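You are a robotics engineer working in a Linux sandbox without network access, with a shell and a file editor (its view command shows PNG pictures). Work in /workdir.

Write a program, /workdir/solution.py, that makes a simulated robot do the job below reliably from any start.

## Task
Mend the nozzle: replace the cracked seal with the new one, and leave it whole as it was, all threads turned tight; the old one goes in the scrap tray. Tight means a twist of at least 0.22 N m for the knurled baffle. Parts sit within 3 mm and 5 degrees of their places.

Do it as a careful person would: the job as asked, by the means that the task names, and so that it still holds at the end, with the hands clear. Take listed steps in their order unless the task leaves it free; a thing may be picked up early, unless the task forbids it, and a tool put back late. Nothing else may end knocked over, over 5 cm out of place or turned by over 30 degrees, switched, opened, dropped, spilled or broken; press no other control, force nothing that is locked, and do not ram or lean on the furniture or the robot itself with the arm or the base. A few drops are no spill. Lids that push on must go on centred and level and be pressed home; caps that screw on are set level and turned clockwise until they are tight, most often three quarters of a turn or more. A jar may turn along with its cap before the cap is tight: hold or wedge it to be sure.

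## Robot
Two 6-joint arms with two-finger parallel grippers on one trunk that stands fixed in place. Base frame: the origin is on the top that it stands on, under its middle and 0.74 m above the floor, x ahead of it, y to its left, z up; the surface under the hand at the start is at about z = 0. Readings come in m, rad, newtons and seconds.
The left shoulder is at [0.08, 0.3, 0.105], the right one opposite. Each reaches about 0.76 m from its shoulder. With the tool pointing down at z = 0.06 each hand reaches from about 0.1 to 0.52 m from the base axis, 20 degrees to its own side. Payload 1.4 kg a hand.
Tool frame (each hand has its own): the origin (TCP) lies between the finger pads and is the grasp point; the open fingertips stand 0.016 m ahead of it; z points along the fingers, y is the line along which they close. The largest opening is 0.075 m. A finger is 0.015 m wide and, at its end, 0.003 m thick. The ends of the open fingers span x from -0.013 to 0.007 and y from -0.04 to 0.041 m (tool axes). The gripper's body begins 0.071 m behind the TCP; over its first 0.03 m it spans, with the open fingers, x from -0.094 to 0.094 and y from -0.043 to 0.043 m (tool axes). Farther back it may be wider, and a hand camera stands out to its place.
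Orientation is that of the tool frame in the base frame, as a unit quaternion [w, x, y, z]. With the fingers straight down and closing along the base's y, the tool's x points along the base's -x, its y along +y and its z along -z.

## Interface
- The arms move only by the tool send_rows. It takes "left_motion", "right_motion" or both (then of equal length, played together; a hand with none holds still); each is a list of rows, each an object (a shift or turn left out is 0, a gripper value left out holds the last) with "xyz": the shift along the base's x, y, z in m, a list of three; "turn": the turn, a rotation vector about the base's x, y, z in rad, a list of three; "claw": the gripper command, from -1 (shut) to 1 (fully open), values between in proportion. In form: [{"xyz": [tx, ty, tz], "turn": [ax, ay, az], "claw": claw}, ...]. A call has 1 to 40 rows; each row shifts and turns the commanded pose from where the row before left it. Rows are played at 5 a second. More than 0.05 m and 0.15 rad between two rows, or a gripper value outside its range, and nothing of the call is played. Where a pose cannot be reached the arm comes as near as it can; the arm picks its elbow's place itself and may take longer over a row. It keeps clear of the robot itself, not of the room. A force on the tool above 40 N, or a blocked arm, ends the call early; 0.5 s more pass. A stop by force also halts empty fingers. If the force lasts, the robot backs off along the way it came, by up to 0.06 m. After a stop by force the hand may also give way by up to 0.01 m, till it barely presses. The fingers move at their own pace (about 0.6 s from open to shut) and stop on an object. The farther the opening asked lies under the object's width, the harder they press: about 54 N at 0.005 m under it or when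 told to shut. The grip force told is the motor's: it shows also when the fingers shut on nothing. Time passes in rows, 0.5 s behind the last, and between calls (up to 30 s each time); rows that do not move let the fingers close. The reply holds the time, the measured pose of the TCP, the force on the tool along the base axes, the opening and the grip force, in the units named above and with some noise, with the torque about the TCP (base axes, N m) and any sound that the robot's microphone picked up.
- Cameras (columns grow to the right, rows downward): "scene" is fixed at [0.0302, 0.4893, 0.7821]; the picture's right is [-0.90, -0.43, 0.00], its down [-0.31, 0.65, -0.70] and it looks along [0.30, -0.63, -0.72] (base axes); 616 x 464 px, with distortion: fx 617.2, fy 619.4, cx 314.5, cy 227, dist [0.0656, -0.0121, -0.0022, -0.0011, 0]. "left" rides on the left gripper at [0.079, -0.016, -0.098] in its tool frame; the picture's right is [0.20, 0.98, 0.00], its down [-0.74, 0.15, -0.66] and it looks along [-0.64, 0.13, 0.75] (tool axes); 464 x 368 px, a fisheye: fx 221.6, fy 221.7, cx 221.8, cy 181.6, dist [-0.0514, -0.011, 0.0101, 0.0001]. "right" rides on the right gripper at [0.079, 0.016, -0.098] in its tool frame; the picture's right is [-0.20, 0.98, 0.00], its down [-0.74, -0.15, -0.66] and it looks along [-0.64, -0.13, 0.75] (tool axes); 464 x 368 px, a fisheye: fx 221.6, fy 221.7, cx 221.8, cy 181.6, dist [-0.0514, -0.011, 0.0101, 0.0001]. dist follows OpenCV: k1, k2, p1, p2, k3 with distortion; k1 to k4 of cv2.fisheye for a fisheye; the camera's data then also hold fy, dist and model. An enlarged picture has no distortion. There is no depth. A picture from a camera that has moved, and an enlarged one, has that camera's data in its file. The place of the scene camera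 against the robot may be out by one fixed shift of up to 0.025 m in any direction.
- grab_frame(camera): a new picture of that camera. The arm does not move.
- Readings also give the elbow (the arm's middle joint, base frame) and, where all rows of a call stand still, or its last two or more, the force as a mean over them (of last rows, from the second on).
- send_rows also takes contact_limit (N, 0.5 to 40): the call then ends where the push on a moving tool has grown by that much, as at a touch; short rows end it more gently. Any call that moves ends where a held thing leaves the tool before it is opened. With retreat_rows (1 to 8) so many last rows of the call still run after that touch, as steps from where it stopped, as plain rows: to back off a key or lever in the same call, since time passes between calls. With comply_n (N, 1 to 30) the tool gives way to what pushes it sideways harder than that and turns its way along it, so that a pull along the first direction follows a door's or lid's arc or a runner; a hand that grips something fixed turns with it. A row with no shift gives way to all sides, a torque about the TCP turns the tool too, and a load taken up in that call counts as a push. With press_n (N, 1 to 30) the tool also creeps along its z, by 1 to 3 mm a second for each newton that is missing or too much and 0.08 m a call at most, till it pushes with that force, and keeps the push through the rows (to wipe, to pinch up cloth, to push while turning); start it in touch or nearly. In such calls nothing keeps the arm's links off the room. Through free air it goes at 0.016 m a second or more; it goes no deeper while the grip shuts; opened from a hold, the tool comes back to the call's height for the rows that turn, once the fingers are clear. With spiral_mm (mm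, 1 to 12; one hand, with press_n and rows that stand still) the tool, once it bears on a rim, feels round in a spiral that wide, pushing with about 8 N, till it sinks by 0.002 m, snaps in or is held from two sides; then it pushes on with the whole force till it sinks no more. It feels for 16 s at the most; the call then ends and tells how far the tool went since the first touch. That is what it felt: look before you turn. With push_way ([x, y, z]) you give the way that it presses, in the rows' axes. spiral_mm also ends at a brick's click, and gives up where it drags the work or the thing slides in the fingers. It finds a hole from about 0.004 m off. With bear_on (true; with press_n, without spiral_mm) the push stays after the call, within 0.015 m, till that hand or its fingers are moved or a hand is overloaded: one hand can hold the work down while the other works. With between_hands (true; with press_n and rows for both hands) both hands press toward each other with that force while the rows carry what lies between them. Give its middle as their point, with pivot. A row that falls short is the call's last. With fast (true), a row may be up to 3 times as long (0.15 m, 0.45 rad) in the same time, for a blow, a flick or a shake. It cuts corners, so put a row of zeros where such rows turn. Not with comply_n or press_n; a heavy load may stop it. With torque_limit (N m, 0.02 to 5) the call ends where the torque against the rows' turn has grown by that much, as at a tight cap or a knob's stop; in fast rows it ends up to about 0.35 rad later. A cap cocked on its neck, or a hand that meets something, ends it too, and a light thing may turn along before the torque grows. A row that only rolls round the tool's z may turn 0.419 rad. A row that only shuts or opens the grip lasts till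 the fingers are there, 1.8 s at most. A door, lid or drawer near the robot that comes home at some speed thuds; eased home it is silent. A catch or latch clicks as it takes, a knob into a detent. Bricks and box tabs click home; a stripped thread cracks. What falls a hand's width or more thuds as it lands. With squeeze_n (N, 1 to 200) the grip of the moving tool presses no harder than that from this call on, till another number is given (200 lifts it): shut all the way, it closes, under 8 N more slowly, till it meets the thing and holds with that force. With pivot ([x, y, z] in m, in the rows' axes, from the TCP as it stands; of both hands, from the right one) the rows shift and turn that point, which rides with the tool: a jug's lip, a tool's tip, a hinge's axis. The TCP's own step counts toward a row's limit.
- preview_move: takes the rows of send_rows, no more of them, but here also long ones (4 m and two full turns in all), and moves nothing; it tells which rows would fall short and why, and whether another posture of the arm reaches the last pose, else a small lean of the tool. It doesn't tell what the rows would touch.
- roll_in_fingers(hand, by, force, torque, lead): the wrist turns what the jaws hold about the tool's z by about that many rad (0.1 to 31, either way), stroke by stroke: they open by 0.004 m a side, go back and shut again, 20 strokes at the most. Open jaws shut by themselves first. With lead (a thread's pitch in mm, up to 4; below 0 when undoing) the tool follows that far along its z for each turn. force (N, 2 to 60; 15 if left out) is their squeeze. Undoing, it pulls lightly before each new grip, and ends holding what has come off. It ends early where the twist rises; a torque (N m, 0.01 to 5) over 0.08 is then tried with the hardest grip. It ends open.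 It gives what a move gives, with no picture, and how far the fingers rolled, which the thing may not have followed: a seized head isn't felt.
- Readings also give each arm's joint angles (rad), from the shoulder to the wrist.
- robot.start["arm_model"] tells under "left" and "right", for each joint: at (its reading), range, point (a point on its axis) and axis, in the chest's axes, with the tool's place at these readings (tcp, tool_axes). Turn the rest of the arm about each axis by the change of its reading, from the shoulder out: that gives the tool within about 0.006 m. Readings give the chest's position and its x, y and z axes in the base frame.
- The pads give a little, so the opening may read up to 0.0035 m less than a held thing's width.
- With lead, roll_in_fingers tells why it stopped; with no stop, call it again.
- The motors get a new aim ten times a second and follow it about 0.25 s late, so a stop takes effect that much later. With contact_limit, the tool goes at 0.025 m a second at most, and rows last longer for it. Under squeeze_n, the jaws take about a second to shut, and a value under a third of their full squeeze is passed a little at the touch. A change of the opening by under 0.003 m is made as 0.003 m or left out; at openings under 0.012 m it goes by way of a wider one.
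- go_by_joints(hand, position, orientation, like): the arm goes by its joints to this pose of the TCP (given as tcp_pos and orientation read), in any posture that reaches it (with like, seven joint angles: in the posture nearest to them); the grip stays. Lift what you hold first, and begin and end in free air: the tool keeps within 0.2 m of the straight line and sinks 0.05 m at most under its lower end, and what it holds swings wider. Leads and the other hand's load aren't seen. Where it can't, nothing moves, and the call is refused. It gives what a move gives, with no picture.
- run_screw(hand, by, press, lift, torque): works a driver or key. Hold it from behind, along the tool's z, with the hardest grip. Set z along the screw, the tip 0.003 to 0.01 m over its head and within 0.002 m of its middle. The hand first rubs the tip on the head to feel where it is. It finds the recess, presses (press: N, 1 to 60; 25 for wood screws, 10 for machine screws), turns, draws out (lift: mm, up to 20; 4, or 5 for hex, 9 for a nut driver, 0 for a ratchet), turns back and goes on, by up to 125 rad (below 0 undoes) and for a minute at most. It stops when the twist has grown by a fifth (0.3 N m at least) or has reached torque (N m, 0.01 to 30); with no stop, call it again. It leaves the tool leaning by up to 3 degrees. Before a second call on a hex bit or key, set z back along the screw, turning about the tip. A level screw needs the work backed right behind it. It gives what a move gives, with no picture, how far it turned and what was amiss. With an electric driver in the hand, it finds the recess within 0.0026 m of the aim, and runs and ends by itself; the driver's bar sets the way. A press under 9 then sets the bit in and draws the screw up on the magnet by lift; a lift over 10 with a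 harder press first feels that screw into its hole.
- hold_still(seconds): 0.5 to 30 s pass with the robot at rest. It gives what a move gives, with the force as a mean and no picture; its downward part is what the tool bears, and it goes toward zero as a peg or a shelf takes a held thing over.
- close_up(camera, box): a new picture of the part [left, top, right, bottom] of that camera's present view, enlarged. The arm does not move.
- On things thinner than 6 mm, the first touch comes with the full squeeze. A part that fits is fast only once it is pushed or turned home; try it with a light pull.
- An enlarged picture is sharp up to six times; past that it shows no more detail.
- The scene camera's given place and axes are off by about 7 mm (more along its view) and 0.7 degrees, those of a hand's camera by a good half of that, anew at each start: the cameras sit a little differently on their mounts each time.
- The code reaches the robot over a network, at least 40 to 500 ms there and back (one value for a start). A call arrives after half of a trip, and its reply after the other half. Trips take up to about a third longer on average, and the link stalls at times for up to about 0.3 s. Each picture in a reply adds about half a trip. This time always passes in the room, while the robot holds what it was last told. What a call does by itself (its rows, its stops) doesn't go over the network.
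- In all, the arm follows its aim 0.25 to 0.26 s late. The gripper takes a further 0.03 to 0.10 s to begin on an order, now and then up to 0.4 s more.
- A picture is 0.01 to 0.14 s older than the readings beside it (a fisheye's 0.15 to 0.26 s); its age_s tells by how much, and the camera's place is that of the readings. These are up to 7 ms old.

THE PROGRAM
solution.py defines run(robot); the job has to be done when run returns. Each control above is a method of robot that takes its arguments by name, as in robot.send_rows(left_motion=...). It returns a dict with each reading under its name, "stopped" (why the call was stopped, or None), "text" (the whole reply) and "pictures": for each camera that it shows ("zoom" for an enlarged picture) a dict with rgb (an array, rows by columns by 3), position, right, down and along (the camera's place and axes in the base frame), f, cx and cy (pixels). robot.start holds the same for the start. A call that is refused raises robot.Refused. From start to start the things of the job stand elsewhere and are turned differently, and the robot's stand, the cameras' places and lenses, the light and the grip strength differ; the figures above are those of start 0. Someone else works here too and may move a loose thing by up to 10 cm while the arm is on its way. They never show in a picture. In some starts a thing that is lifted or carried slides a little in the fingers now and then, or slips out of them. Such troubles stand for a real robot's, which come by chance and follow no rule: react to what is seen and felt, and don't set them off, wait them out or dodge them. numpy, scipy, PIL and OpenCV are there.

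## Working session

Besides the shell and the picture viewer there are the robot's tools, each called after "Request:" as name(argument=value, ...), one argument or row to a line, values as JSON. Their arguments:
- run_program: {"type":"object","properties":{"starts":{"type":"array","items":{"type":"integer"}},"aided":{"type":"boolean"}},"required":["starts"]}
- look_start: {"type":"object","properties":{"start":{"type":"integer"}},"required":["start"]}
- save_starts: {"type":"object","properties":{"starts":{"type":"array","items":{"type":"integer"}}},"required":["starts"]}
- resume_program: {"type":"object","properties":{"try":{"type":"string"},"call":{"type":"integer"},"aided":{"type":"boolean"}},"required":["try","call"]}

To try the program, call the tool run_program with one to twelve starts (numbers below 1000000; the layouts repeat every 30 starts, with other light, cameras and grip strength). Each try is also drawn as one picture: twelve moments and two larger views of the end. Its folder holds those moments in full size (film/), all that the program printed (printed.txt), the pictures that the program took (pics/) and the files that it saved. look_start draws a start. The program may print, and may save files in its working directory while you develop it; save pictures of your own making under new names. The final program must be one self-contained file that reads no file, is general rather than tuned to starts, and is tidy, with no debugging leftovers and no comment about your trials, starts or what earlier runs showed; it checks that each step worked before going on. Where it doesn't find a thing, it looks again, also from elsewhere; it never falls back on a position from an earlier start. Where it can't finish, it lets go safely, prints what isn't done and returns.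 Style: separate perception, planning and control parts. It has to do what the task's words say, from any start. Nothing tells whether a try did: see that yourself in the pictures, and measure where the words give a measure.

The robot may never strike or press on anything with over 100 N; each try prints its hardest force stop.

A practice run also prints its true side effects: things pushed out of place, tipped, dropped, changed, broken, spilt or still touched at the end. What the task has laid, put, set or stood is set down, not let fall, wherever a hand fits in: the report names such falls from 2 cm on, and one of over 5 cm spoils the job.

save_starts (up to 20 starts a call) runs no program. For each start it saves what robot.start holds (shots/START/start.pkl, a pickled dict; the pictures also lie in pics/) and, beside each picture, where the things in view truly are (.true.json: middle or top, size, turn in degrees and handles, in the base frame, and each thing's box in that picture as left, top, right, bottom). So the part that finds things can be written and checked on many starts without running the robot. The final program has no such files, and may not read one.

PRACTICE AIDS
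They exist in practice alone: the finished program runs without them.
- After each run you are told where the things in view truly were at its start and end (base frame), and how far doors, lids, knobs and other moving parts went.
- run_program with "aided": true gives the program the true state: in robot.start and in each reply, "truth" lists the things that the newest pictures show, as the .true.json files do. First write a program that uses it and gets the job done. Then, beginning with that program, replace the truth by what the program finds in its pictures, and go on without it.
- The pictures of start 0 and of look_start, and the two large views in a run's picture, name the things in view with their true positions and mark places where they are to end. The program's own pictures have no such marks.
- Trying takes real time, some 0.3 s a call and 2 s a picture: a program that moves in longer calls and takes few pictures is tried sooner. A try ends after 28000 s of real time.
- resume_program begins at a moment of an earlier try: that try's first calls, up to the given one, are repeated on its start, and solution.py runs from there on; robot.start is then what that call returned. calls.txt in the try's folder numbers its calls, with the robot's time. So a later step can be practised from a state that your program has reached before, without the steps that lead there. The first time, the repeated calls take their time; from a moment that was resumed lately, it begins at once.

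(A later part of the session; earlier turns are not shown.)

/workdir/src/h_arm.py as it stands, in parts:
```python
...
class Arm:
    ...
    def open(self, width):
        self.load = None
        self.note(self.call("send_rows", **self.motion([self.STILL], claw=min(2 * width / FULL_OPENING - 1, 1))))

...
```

Request:
run_program(
  starts=[1044,1045,1046,1047,1048,1049,2010,2011,2013,2024,2027,2028],
)

```text
start 1044: the program ran to its end; ended at 640 s after 340 calls; force stops 0; side effects: none; picture: runs/043_start1044/film.png
truly, at the start (base frame, m): new seal middle [0.369, -0.045, 0.006], turned -143.0 degrees; flow ring middle [0.315, -0.131, 0.054], turned -45.0 degrees; pattern sleeve middle [0.315, -0.131, 0.078], turned -45.0 degrees; toothed ring middle [0.315, -0.131, 0.1], turned -45.0 degrees; knurled baffle middle [0.315, -0.131, 0.114], turned -45.0 degrees; cracked seal middle [0.315, -0.131, 0.042], turned -45.0 degrees; scrap tray top [0.488, -0.297, 0.004], turned -45.0 degrees; scrap tray middle [0.488, -0.297, 0.015], turned -45.0 degrees; leaflet middle [0.492, 0.085, 0.133], turned -34.0 degrees
truly, at the end (base frame, m): new seal middle [0.315, -0.13, 0.041], turned -110.0 degrees; flow ring middle [0.315, -0.13, 0.054], turned -44.0 degrees; pattern sleeve middle [0.315, -0.13, 0.078], turned -44.0 degrees; toothed ring middle [0.314, -0.131, 0.1], turned -43.0 degrees; knurled baffle middle [0.315, -0.131, 0.114], turned -94.0 degrees; cracked seal middle [0.487, -0.3, 0.01], turned -46.0 degrees; scrap tray top [0.49, -0.3, 0.004], turned -45.0 degrees; scrap tray middle [0.49, -0.3, 0.015], turned -45.0 degrees
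The nozzle is mended.

start 1045: the program ran to its end; ended at 677 s after 379 calls; force stops 0; side effects: none; picture: runs/043_start1045/film.png
truly, at the start (base frame, m): new seal middle [0.331, -0.258, 0.006], turned -111.0 degrees; flow ring middle [0.315, -0.131, 0.054], turned -45.0 degrees; pattern sleeve middle [0.315, -0.131, 0.078], turned -45.0 degrees; toothed ring middle [0.315, -0.131, 0.1], turned -45.0 degrees; knurled baffle middle [0.315, -0.131, 0.114], turned -45.0 degrees; cracked seal middle [0.315, -0.131, 0.042], turned -45.0 degrees; scrap tray top [0.488, -0.297, 0.004], turned -45.0 degrees; scrap tray middle [0.488, -0.297, 0.015], turned -45.0 degrees; leaflet middle [0.598, 0.048, 0.133], turned -44.0 degrees
truly, at the end (base frame, m): new seal middle [0.314, -0.13, 0.041], turned -77.0 degrees; flow ring middle [0.316, -0.131, 0.054], turned 15.0 degrees; pattern sleeve middle [0.315, -0.13, 0.078], turned -43.0 degrees; toothed ring middle [0.314, -0.131, 0.1], turned -41.0 degrees; knurled baffle middle [0.315, -0.131, 0.114], turned -116.0 degrees; cracked seal middle [0.487, -0.297, 0.01], turned -46.0 degrees; scrap tray top [0.488, -0.298, 0.004], turned -45.0 degrees; scrap tray middle [0.488, -0.298, 0.015], turned -45.0 degrees
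Trying to put on the flow ring: the flow ring is no longer where it was.
The nozzle is mended.

start 1046: the program ran to its end; ended at 618 s after 339 calls; force stops 0; side effects: none; picture: runs/043_start1046/film.png
truly, at the start (base frame, m): new seal middle [0.34, 0.04, 0.006], turned 38.0 degrees; flow ring middle [0.23, -0.115, 0.054], turned -90.0 degrees; pattern sleeve middle [0.23, -0.115, 0.078], turned -90.0 degrees; toothed ring middle [0.23, -0.115, 0.1], turned -90.0 degrees; knurled baffle middle [0.23, -0.115, 0.114], turned -90.0 degrees; cracked seal middle [0.23, -0.115, 0.042], turned -90.0 degrees; scrap tray top [0.235, -0.355, 0.004], turned -90.0 degrees; scrap tray middle [0.235, -0.355, 0.015], turned -90.0 degrees; leaflet middle [0.558, -0.031, 0.133], turned -89.0 degrees
truly, at the end (base frame, m): new seal middle [0.229, -0.115, 0.041], turned 87.0 degrees; flow ring middle [0.229, -0.116, 0.054], turned -89.0 degrees; pattern sleeve middle [0.229, -0.116, 0.078], turned -90.0 degrees; toothed ring middle [0.23, -0.115, 0.1], turned -88.0 degrees; knurled baffle middle [0.23, -0.115, 0.114], turned -148.0 degrees; cracked seal middle [0.234, -0.358, 0.01], turned -137.0 degrees; scrap tray top [0.234, -0.358, 0.004], turned -90.0 degrees; scrap tray middle [0.234, -0.358, 0.015], turned -90.0 degrees; leaflet middle [0.558, -0.031, 0.133], turned -89.0 degrees
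The nozzle is mended.

start 1047: the program ran to its end; ended at 727 s after 382 calls; force stops 0; side effects: none; picture: runs/043_start1047/film.png
truly, at the start (base frame, m): new seal middle [0.243, 0.051, 0.006], turned 12.0 degrees; flow ring middle [0.28, -0.165, 0.054], turned -90.0 degrees; pattern sleeve middle [0.28, -0.165, 0.078], turned -90.0 degrees; toothed ring middle [0.28, -0.165, 0.1], turned -90.0 degrees; knurled baffle middle [0.28, -0.165, 0.114], turned -90.0 degrees; cracked seal middle [0.28, -0.165, 0.042], turned -90.0 degrees; scrap tray top [0.285, -0.405, 0.004], turned -90.0 degrees; scrap tray middle [0.285, -0.405, 0.015], turned -90.0 degrees; leaflet middle [0.529, -0.086, 0.133], turned -106.0 degrees; gauge rest middle [0.325, 0.7, 0.01], turned -90.0 degrees
truly, at the end (base frame, m): new seal middle [0.28, -0.165, 0.041], turned 46.0 degrees; flow ring middle [0.28, -0.166, 0.054], turned -29.0 degrees; pattern sleeve middle [0.28, -0.166, 0.078], turned -90.0 degrees; toothed ring middle [0.28, -0.166, 0.1], turned -90.0 degrees; knurled baffle middle [0.28, -0.165, 0.114], turned -155.0 degrees; cracked seal middle [0.283, -0.413, 0.01], turned -121.0 degrees; scrap tray top [0.284, -0.413, 0.004], turned -90.0 degrees; scrap tray middle [0.284, -0.413, 0.015], turned -90.0 degrees; gauge rest middle [0.325, 0.7, 0.01], turned -90.0 degrees; leaflet middle [0.529, -0.086, 0.133], turned -106.0 degrees
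Trying to put on the flow ring: the flow ring is no longer where it was.
Trying to put on the knurled baffle: the knurled baffle catches on the stem.
The nozzle is mended.

start 1048: the program ran to its end; ended at 650 s after 349 calls; force stops 0; side effects: none; picture: runs/043_start1048/film.png
truly, at the start (base frame, m): new seal middle [0.148, -0.171, 0.006], turned 47.0 degrees; flow ring middle [0.23, -0.115, 0.054], turned -90.0 degrees; pattern sleeve middle [0.23, -0.115, 0.078], turned -90.0 degrees; toothed ring middle [0.23, -0.115, 0.1], turned -90.0 degrees; knurled baffle middle [0.23, -0.115, 0.114], turned -90.0 degrees; cracked seal middle [0.23, -0.115, 0.042], turned -90.0 degrees; scrap tray top [0.235, -0.355, 0.004], turned -90.0 degrees; leaflet middle [0.437, -0.238, 0.133], turned -81.0 degrees; scrap tray middle [0.235, -0.355, 0.015], turned -90.0 degrees
truly, at the end (base frame, m): new seal middle [0.23, -0.116, 0.041], turned 95.0 degrees; flow ring middle [0.231, -0.116, 0.054], turned -89.0 degrees; pattern sleeve middle [0.23, -0.116, 0.078], turned -89.0 degrees; toothed ring middle [0.231, -0.116, 0.1], turned -87.0 degrees; knurled baffle middle [0.23, -0.115, 0.114], turned -149.0 degrees; cracked seal middle [0.234, -0.36, 0.01], turned -136.0 degrees; scrap tray top [0.234, -0.362, 0.004], turned -90.0 degrees; scrap tray middle [0.234, -0.362, 0.015], turned -90.0 degrees; leaflet middle [0.437, -0.238, 0.133], turned -81.0 degrees
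The nozzle is mended.

start 1049: the program ran to its end; ended at 614 s after 341 calls; force stops 0; side effects: none; picture: runs/043_start1049/film.png
truly, at the start (base frame, m): new seal middle [0.304, 0.012, 0.006], turned -11.0 degrees; flow ring middle [0.23, -0.115, 0.054], turned -90.0 degrees; pattern sleeve middle [0.23, -0.115, 0.078], turned -90.0 degrees; toothed ring middle [0.23, -0.115, 0.1], turned -90.0 degrees; knurled baffle middle [0.23, -0.115, 0.114], turned -90.0 degrees; cracked seal middle [0.23, -0.115, 0.042], turned -90.0 degrees; scrap tray top [0.235, -0.355, 0.004], turned -90.0 degrees; scrap tray middle [0.235, -0.355, 0.015], turned -90.0 degrees; leaflet middle [0.516, -0.011, 0.133], turned -85.0 degrees
truly, at the end (base frame, m): new seal middle [0.23, -0.115, 0.041], turned 36.0 degrees; flow ring middle [0.231, -0.115, 0.054], turned -89.0 degrees; pattern sleeve middle [0.23, -0.116, 0.078], turned -89.0 degrees; toothed ring middle [0.23, -0.116, 0.1], turned -87.0 degrees; knurled baffle middle [0.23, -0.115, 0.114], turned -148.0 degrees; cracked seal middle [0.233, -0.355, 0.01], turned -137.0 degrees; scrap tray top [0.235, -0.359, 0.004], turned -90.0 degrees; scrap tray middle [0.235, -0.359, 0.015], turned -90.0 degrees; leaflet middle [0.516, -0.011, 0.133], turned -85.0 degrees
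The nozzle is mended.

start 2010: the program ran to its end; ended at 709 s after 345 calls; force stops 0; side effects: none; picture: runs/043_start2010/film.png
truly, at the start (base frame, m): new seal middle [0.266, 0.113, 0.006], turned -42.0 degrees; flow ring middle [0.28, -0.065, 0.054], turned -90.0 degrees; pattern sleeve middle [0.28, -0.065, 0.078], turned -90.0 degrees; toothed ring middle [0.28, -0.065, 0.1], turned -90.0 degrees; knurled baffle middle [0.28, -0.065, 0.114], turned -90.0 degrees; cracked seal middle [0.28, -0.065, 0.042], turned -90.0 degrees; scrap tray top [0.285, -0.305, 0.004], turned -90.0 degrees; scrap tray middle [0.285, -0.305, 0.015], turned -90.0 degrees; leaflet middle [0.526, -0.042, 0.133], turned -109.0 degrees
truly, at the end (base frame, m): new seal middle [0.281, -0.066, 0.041], turned 2.0 degrees; flow ring middle [0.281, -0.066, 0.054], turned -89.0 degrees; pattern sleeve middle [0.279, -0.066, 0.078], turned -89.0 degrees; toothed ring middle [0.281, -0.065, 0.1], turned -89.0 degrees; knurled baffle middle [0.28, -0.065, 0.114], turned -144.0 degrees; cracked seal middle [0.284, -0.313, 0.01], turned -136.0 degrees; scrap tray top [0.284, -0.311, 0.004], turned -90.0 degrees; scrap tray middle [0.284, -0.311, 0.015], turned -90.0 degrees; leaflet middle [0.526, -0.042, 0.133], turned -109.0 degrees; gauge rest middle [0.325, 0.8, 0.01], turned -90.0 degrees
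The nozzle is mended.

start 2011: the program ran to its end; ended at 676 s after 391 calls; force stops 0; side effects: none; picture: runs/043_start2011/film.png
truly, at the start (base frame, m): new seal middle [0.228, -0.201, 0.006], turned 118.0 degrees; flow ring middle [0.315, -0.131, 0.054], turned -45.0 degrees; pattern sleeve middle [0.315, -0.131, 0.078], turned -45.0 degrees; toothed ring middle [0.315, -0.131, 0.1], turned -45.0 degrees; knurled baffle middle [0.315, -0.131, 0.114], turned -45.0 degrees; cracked seal middle [0.315, -0.131, 0.042], turned -45.0 degrees; scrap tray top [0.488, -0.297, 0.004], turned -45.0 degrees; scrap tray middle [0.488, -0.297, 0.015], turned -45.0 degrees; leaflet middle [0.479, 0.11, 0.133], turned -60.0 degrees
truly, at the end (base frame, m): new seal middle [0.314, -0.131, 0.041], turned 155.0 degrees; flow ring middle [0.314, -0.131, 0.054], turned -43.0 degrees; pattern sleeve middle [0.314, -0.13, 0.078], turned -43.0 degrees; toothed ring middle [0.314, -0.131, 0.1], turned -44.0 degrees; knurled baffle middle [0.315, -0.131, 0.114], turned -105.0 degrees; cracked seal middle [0.489, -0.297, 0.01], turned -47.0 degrees; scrap tray top [0.488, -0.297, 0.004], turned -45.0 degrees; scrap tray middle [0.488, -0.297, 0.015], turned -45.0 degrees
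Trying to put on the new seal: the new seal is no longer where it was.
The nozzle is mended.

start 2013: the program ran to its end; ended at 690 s after 364 calls; force stops 0; side effects: none; picture: runs/043_start2013/film.png
truly, at the start (base frame, m): new seal middle [0.161, 0.118, 0.006], turned 2.0 degrees; flow ring middle [0.315, -0.131, 0.054], turned -45.0 degrees; pattern sleeve middle [0.315, -0.131, 0.078], turned -45.0 degrees; toothed ring middle [0.315, -0.131, 0.1], turned -45.0 degrees; knurled baffle middle [0.315, -0.131, 0.114], turned -45.0 degrees; cracked seal middle [0.315, -0.131, 0.042], turned -45.0 degrees; scrap tray top [0.488, -0.297, 0.004], turned -45.0 degrees; scrap tray middle [0.488, -0.297, 0.015], turned -45.0 degrees; leaflet middle [0.476, -0.007, 0.133], turned -43.0 degrees
truly, at the end (base frame, m): new seal middle [0.314, -0.131, 0.041], turned 36.0 degrees; flow ring middle [0.314, -0.131, 0.054], turned -44.0 degrees; pattern sleeve middle [0.314, -0.13, 0.078], turned -43.0 degrees; toothed ring middle [0.315, -0.131, 0.1], turned -44.0 degrees; knurled baffle middle [0.315, -0.131, 0.114], turned -97.0 degrees; cracked seal middle [0.486, -0.296, 0.01], turned -47.0 degrees; scrap tray top [0.488, -0.297, 0.004], turned -45.0 degrees; scrap tray middle [0.488, -0.297, 0.015], turned -45.0 degrees; leaflet middle [0.476, -0.007, 0.133], turned -43.0 degrees
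The nozzle is mended.

start 2024: the program ran to its end; ended at 678 s after 353 calls; force stops 0; side effects: none; picture: runs/043_start2024/film.png
truly, at the start (base frame, m): new seal middle [0.368, -0.246, 0.006], turned -36.0 degrees; flow ring middle [0.315, -0.131, 0.054], turned -45.0 degrees; pattern sleeve middle [0.315, -0.131, 0.078], turned -45.0 degrees; toothed ring middle [0.315, -0.131, 0.1], turned -45.0 degrees; knurled baffle middle [0.315, -0.131, 0.114], turned -45.0 degrees; cracked seal middle [0.315, -0.131, 0.042], turned -45.0 degrees; scrap tray top [0.488, -0.297, 0.004], turned -45.0 degrees; scrap tray middle [0.488, -0.297, 0.015], turned -45.0 degrees; leaflet middle [0.507, 0.064, 0.133], turned -65.0 degrees
truly, at the end (base frame, m): new seal middle [0.315, -0.13, 0.041], turned -77.0 degrees; flow ring middle [0.315, -0.13, 0.054], turned -40.0 degrees; pattern sleeve middle [0.314, -0.131, 0.078], turned -44.0 degrees; toothed ring middle [0.315, -0.132, 0.1], turned -42.0 degrees; knurled baffle middle [0.315, -0.131, 0.114], turned -112.0 degrees; cracked seal middle [0.489, -0.269, 0.01], turned -108.0 degrees; scrap tray top [0.493, -0.289, 0.004], turned -45.0 degrees; scrap tray middle [0.493, -0.289, 0.015], turned -45.0 degrees; leaflet middle [0.507, 0.064, 0.133], turned -65.0 degrees
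The nozzle is mended.

start 2027: the program ran to its end; ended at 744 s after 384 calls; force stops 0; side effects: none; picture: runs/043_start2027/film.png
truly, at the start (base frame, m): new seal middle [0.154, 0.039, 0.006], turned -137.0 degrees; flow ring middle [0.315, -0.131, 0.054], turned -45.0 degrees; pattern sleeve middle [0.315, -0.131, 0.078], turned -45.0 degrees; toothed ring middle [0.315, -0.131, 0.1], turned -45.0 degrees; knurled baffle middle [0.315, -0.131, 0.114], turned -45.0 degrees; cracked seal middle [0.315, -0.131, 0.042], turned -45.0 degrees; scrap tray top [0.488, -0.297, 0.004], turned -45.0 degrees; scrap tray middle [0.488, -0.297, 0.015], turned -45.0 degrees; leaflet middle [0.496, 0.034, 0.133], turned -46.0 degrees
truly, at the end (base frame, m): new seal middle [0.315, -0.131, 0.041], turned -104.0 degrees; flow ring middle [0.315, -0.13, 0.054], turned -44.0 degrees; pattern sleeve middle [0.314, -0.131, 0.078], turned -43.0 degrees; toothed ring middle [0.315, -0.132, 0.1], turned -39.0 degrees; knurled baffle middle [0.315, -0.131, 0.114], turned -95.0 degrees; cracked seal middle [0.486, -0.298, 0.01], turned -47.0 degrees; scrap tray top [0.488, -0.297, 0.004], turned -45.0 degrees; scrap tray middle [0.488, -0.297, 0.015], turned -45.0 degrees; leaflet middle [0.496, 0.034, 0.133], turned -46.0 degrees
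Trying to put on the toothed ring: the toothed ring is no longer where it was.
Trying to put on the toothed ring: the toothed ring is not between the fingers.
The nozzle is mended.

start 2028: the program ran to its end; ended at 732 s after 348 calls; force stops 0; side effects: none; picture: runs/043_start2028/film.png
truly, at the start (base frame, m): new seal middle [0.169, -0.072, 0.006], turned 105.0 degrees; flow ring middle [0.315, -0.131, 0.054], turned -45.0 degrees; pattern sleeve middle [0.315, -0.131, 0.078], turned -45.0 degrees; toothed ring middle [0.315, -0.131, 0.1], turned -45.0 degrees; knurled baffle middle [0.315, -0.131, 0.114], turned -45.0 degrees; cracked seal middle [0.315, -0.131, 0.042], turned -45.0 degrees; scrap tray top [0.488, -0.297, 0.004], turned -45.0 degrees; scrap tray middle [0.488, -0.297, 0.015], turned -45.0 degrees; leaflet middle [0.511, 0.125, 0.133], turned -46.0 degrees
truly, at the end (base frame, m): new seal middle [0.314, -0.131, 0.041], turned 139.0 degrees; flow ring middle [0.314, -0.131, 0.054], turned -43.0 degrees; pattern sleeve middle [0.314, -0.131, 0.078], turned -44.0 degrees; toothed ring middle [0.314, -0.131, 0.1], turned -42.0 degrees; knurled baffle middle [0.315, -0.131, 0.114], turned -105.0 degrees; cracked seal middle [0.488, -0.297, 0.01], turned -47.0 degrees; scrap tray top [0.488, -0.297, 0.004], turned -45.0 degrees; scrap tray middle [0.488, -0.297, 0.015], turned -45.0 degrees
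The nozzle is mended.
```

```bash
cd /workdir; python3 - <<'E'
import glob,cv2,numpy as np
ims=[]
for d in sorted(glob.glob('runs/043_*')):
    P=sorted(glob.glob(d+'/pics/*zoom.png'))
    for p in (P[-3],P[-1]):
        im=cv2.resize(cv2.imread(p),(172,172),interpolation=cv2.INTER_AREA); cv2.putText(im,d[-4:],(4,16),0,0.5,(255,255,0),2); ims.append(im)
cv2.imwrite('tmp/a.png',np.vstack([np.hstack(ims[k:k+8]) for k in range(0,24,8)]))
E
ls runs | head -8; ls runs/001_*/pics runs/002_*/pics 2>/dev/null | grep png | head -30; ls tmp/*leaf* pics 2>/dev/null | head
```

```text
003_start29
004_start29
005_start10
005_start16
005_start3
006_start10
006_start29
006_start3
pics:
```

View /workdir/tmp/a.png

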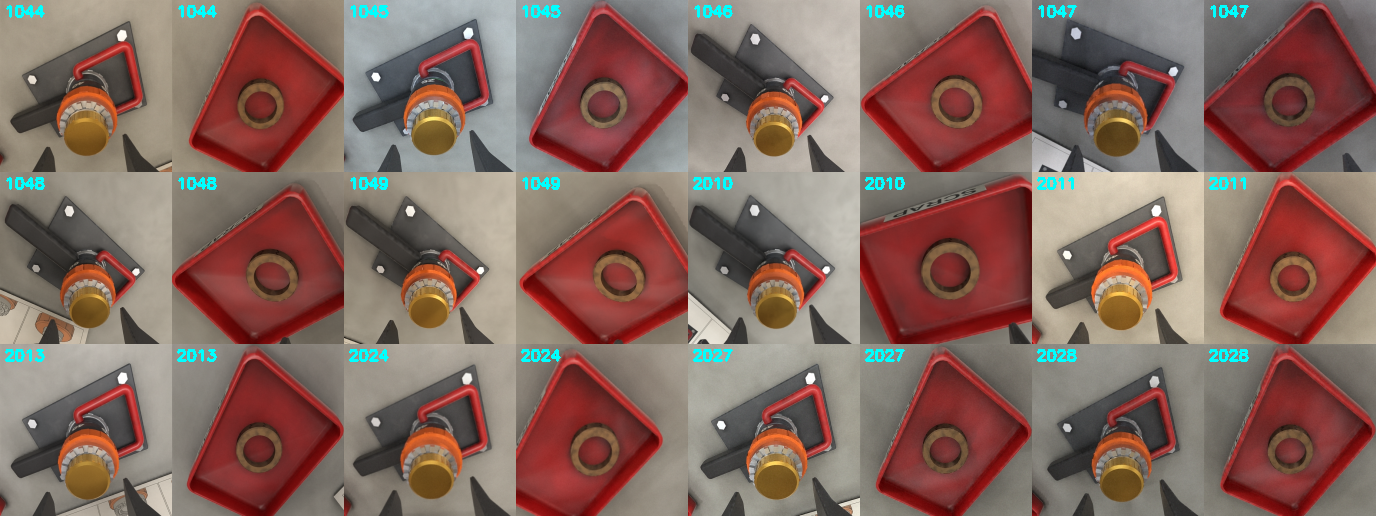

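```bash
cd /workdir; cat > solution.py <<'E'
def run(robot):
    import numpy as np
    robot.send_rows(left_motion=[{"xyz":[-0.012,-0.012,0.012],"turn":[0,-0.12,-0.03]}]*9)
    p=robot.grab_frame(camera="left")
    t=[t for t in p["truth"] if t["name"]=="leaflet"][0]
    print(t)
    for k,v in t.items():
        if 'box' in k:
            l,tp,r,b=[int(x) for x in (v if not isinstance(v,dict) else list(v.values())[0])]
            m,n=(l+r)//2,(tp+b)//2
            for box in ([l,tp,r,b],[l,tp,m+10,n+10],[m-10,tp,r,n+10],[l,n-10,m+10,b],[m-10,n-10,r,b]):
                robot.close_up(camera="left",box=box)
E
```

```text
(no output)
```

Request:
run_program(
  starts=[1038],
  aided=true,
)

```text
start 1038: the program ran to its end; ended at 3 s after 2 calls; force stops 0; side effects: none; picture: runs/044_start1038/film.png
truly, at the start (base frame, m): new seal middle [0.169, -0.072, 0.006], turned 105.0 degrees; flow ring middle [0.315, -0.131, 0.054], turned -45.0 degrees; pattern sleeve middle [0.315, -0.131, 0.078], turned -45.0 degrees; toothed ring middle [0.315, -0.131, 0.1], turned -45.0 degrees; knurled baffle middle [0.315, -0.131, 0.114], turned -45.0 degrees; cracked seal middle [0.315, -0.131, 0.042], turned -45.0 degrees; scrap tray top [0.488, -0.297, 0.004], turned -45.0 degrees; scrap tray middle [0.488, -0.297, 0.015], turned -45.0 degrees; leaflet middle [0.511, 0.125, 0.133], turned -46.0 degrees
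truly, at the end (base frame, m): new seal middle [0.169, -0.072, 0.006], turned 105.0 degrees; flow ring middle [0.315, -0.131, 0.054], turned -45.0 degrees; pattern sleeve middle [0.315, -0.131, 0.078], turned -45.0 degrees; toothed ring middle [0.315, -0.131, 0.1], turned -45.0 degrees; knurled baffle middle [0.315, -0.131, 0.114], turned -45.0 degrees; cracked seal middle [0.315, -0.131, 0.042], turned -45.0 degrees; scrap tray top [0.488, -0.297, 0.004], turned -45.0 degrees; scrap tray middle [0.488, -0.297, 0.015], turned -45.0 degrees; leaflet middle [0.511, 0.125, 0.133], turned -46.0 degrees
{'name': 'leaflet', 'centre': [0.511, 0.125, 0.133], 'size': [0.42, 0.193, 0.265], 'yaw': -46.0, 'tilt': 0, 'foot_top_z': [0.0, 0.265]}
```

```bash
cd /workdir; cp bak/solution_043.py solution.py; md5sum solution.py; python3 - <<'E'
import glob,cv2,numpy as np
P=sorted(glob.glob('runs/044_*/pics/*.png')); print(P)
ims=[]
for p in P[-6:]:
    im=cv2.imread(p); s=460/max(im.shape[:2]); im=cv2.resize(im,None,fx=s,fy=s)[::-1,::-1]; c=np.zeros((460,460,3),np.uint8); c[:im.shape[0],:im.shape[1]]=im[:460,:460]; ims.append(c)
while len(ims)<6: ims.append(ims[0]*0)
cv2.imwrite('tmp/a.png',np.vstack([np.hstack(ims[:3]),np.hstack(ims[3:])]))
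E
```

```text
07c84d6846e6e36b69b74ae53c70e3b6  solution.py
['runs/044_start1038/pics/000_left.png', 'runs/044_start1038/pics/000_right.png', 'runs/044_start1038/pics/000_scene.png', 'runs/044_start1038/pics/002_left.png']
```

View /workdir/tmp/a.png

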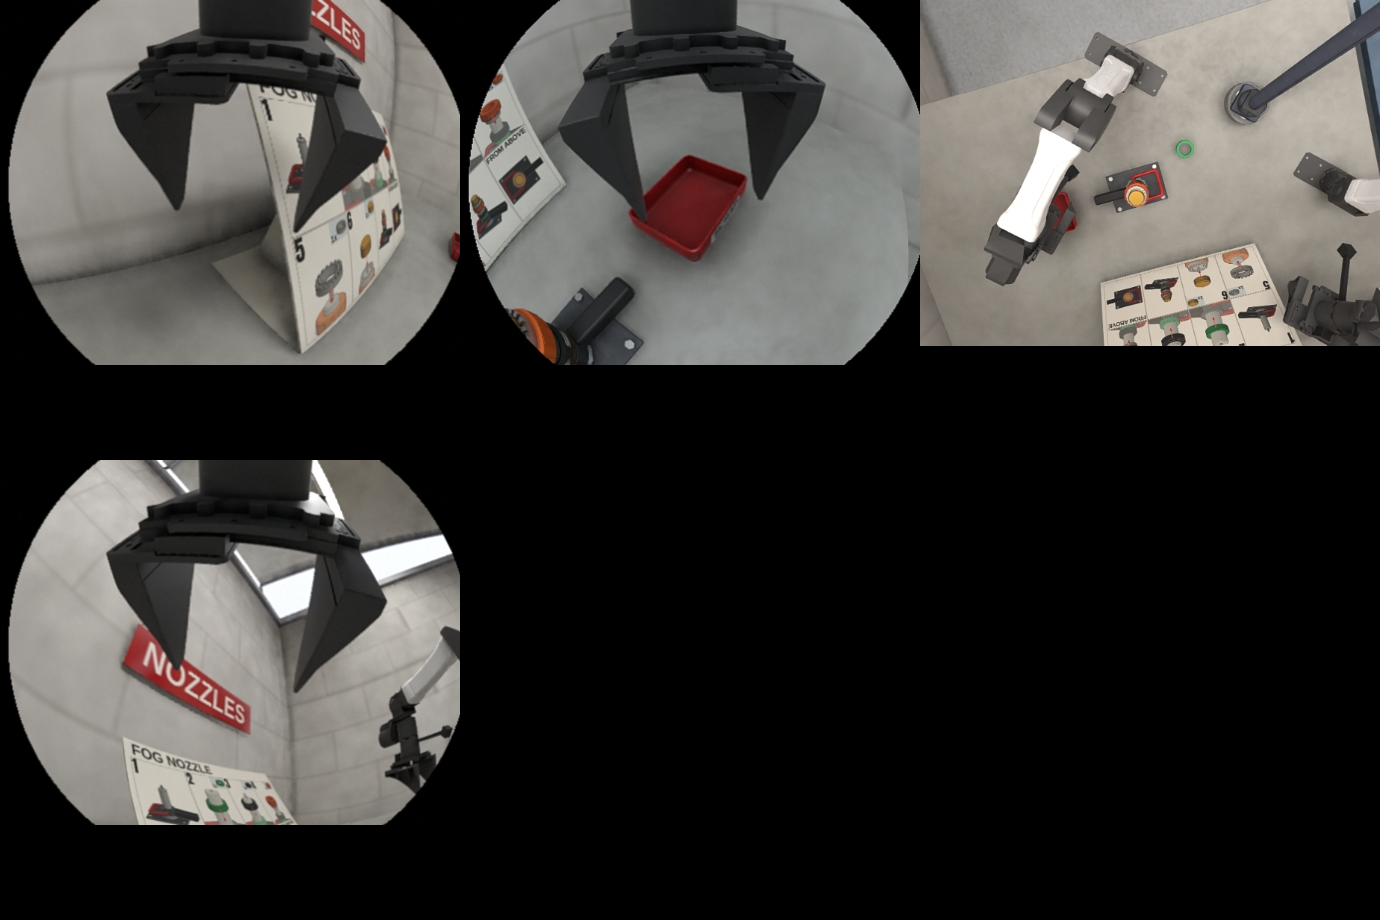

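```bash
cd /workdir; cat > solution.py <<'E'
def run(robot):
    import numpy as np
    robot.send_rows(left_motion=[{"xyz":[-0.012,0,0.01],"turn":[0,0,0]}]*9)
    robot.send_rows(left_motion=[{"xyz":[0,-0.018,0.004],"turn":[0,-0.10,-0.03]}]*9)
    r=robot.grab_frame(camera="left"); p=r["pictures"]["left"]
    t=[t for t in r["truth"] if t["name"]=="leaflet"][0]
    a=np.radians(t['yaw']); w=np.array([np.cos(a),np.sin(a),0]); up=np.array([-w[1],w[0],0])*.44+[0,0,.9]
    for s in (-.15,-.05,.05,.15):
      for h in (.05,-.07):
        d=np.array(t['centre'])+s*w+h*up-p['position']; x,y,z=d@p['right'],d@p['down'],d@p['along']
        th=np.arctan2(np.hypot(x,y),z); u,v=p['cx']+p['f']*th*x/np.hypot(x,y),p['cy']+p['f']*th*y/np.hypot(x,y)
        try: robot.close_up(camera="left",box=[int(max(u-48,0)),int(max(v-48,0)),int(min(u+48,463)),int(min(v+48,367))])
        except robot.Refused as e: print(e)
E
```

```text
(no output)
```

Request:
run_program(
  starts=[1033],
  aided=true,
)

```text
start 1033: the program ran to its end; ended at 7 s after 11 calls; force stops 0; side effects: none; picture: runs/045_start1033/film.png
truly, at the start (base frame, m): new seal middle [0.231, 0.076, 0.006], turned 169.0 degrees; flow ring middle [0.23, -0.065, 0.054], turned -90.0 degrees; pattern sleeve middle [0.23, -0.065, 0.078], turned -90.0 degrees; toothed ring middle [0.23, -0.065, 0.1], turned -90.0 degrees; knurled baffle middle [0.23, -0.065, 0.114], turned -90.0 degrees; scrap tray top [0.235, -0.305, 0.004], turned -90.0 degrees; scrap tray middle [0.235, -0.305, 0.015], turned -90.0 degrees; leaflet middle [0.528, 0.061, 0.133], turned -102.0 degrees
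truly, at the end (base frame, m): new seal middle [0.231, 0.076, 0.006], turned 169.0 degrees; flow ring middle [0.23, -0.065, 0.054], turned -90.0 degrees; pattern sleeve middle [0.23, -0.065, 0.078], turned -90.0 degrees; toothed ring middle [0.23, -0.065, 0.1], turned -90.0 degrees; knurled baffle middle [0.23, -0.065, 0.114], turned -90.0 degrees; scrap tray top [0.235, -0.305, 0.004], turned -90.0 degrees; scrap tray middle [0.235, -0.305, 0.015], turned -90.0 degrees; leaflet middle [0.528, 0.061, 0.133], turned -102.0 degrees
```

```bash
cd /workdir; cp bak/solution_043.py solution.py; md5sum solution.py; python3 - <<'E'
import glob,cv2,numpy as np
P=sorted(glob.glob('runs/045_*/pics/*zoom.png'))
ims=[cv2.resize(cv2.imread(p),(340,340))[::-1,::-1] for p in P]
while len(ims)<8: ims.append(ims[0]*0)
cv2.imwrite('tmp/a.png',np.vstack([np.hstack(ims[0::2]),np.hstack(ims[1::2])]))
E
```

```text
07c84d6846e6e36b69b74ae53c70e3b6  solution.py
```

View /workdir/tmp/a.png

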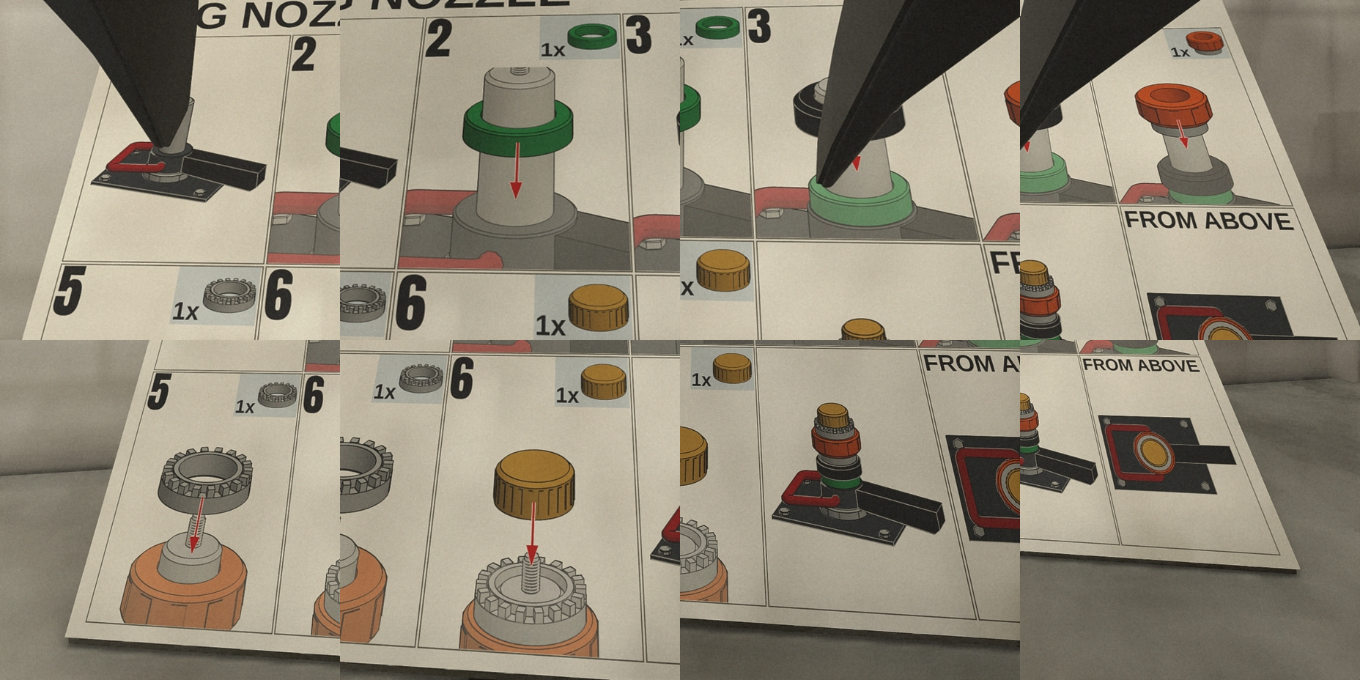

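```bash
cd /workdir; cmp solution.py <(cat src/*.py) && echo same; sed -n 1,32p solution.py; grep -n -i "truth\|open(\|pickle\|debug\|start [0-9]\|trial\|todo" solution.py; python3 - <<'E'
import ast,re
s=open('/workdir/solution.py').read(); t=ast.parse(s)
names=set()
for n in ast.walk(t):
    if isinstance(n,(ast.FunctionDef,ast.ClassDef)): names.add(n.name)
for n in t.body:
    if isinstance(n,ast.Assign):
        for x in ast.walk(n.targets[0]):
            if isinstance(x,ast.Name): names.add(x.id)
    if isinstance(n,(ast.Import,ast.ImportFrom)): names|={a.asname or a.name for a in n.names}
print('unused:',[n for n in names if len(re.findall(r'\b'+re.escape(n)+r'\b',s))<2], len(s.splitlines()))
E
```

```text
same
"""Replace the cracked seal of a fog nozzle with the new one and put the nozzle together again."""
import heapq
import itertools

import cv2
import numpy as np
from scipy.spatial import ConvexHull
from scipy.spatial.transform import Rotation

# ======================================================================================
# Geometry: poses are 4 x 4 matrices, lengths are in metres and angles in radians
# ======================================================================================

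MM = 0.001
DEG = np.pi / 180
X, Y, Z = np.eye(3)


def unit(v):
    return v / (np.linalg.norm(v, axis=-1, keepdims=True) + 1e-12)


def rot(vector):
    return cv2.Rodrigues(np.asarray(vector, float))[0]


def rotvec(R):
    return Rotation.from_matrix(R).as_rotvec()


def pose(R=np.eye(3), p=(0, 0, 0)):
    T = np.eye(4)
1205:    def open(self, width):
1217:            self.open(part.opening)
1510:            arm.open(part.opening)
1581:            arm.open(part.opening)
1597:        arm.open(part.opening)
1617:        arm.open(part.opening)
1662:            arm.open(part.opening)
1685:        arm.open(part.opening)
1700:        arm.open(part.opening)
1735:        arm.open(2 * part.radius + 0.012)
1753:        arm.open(part.opening)
unused: [] 1770
```

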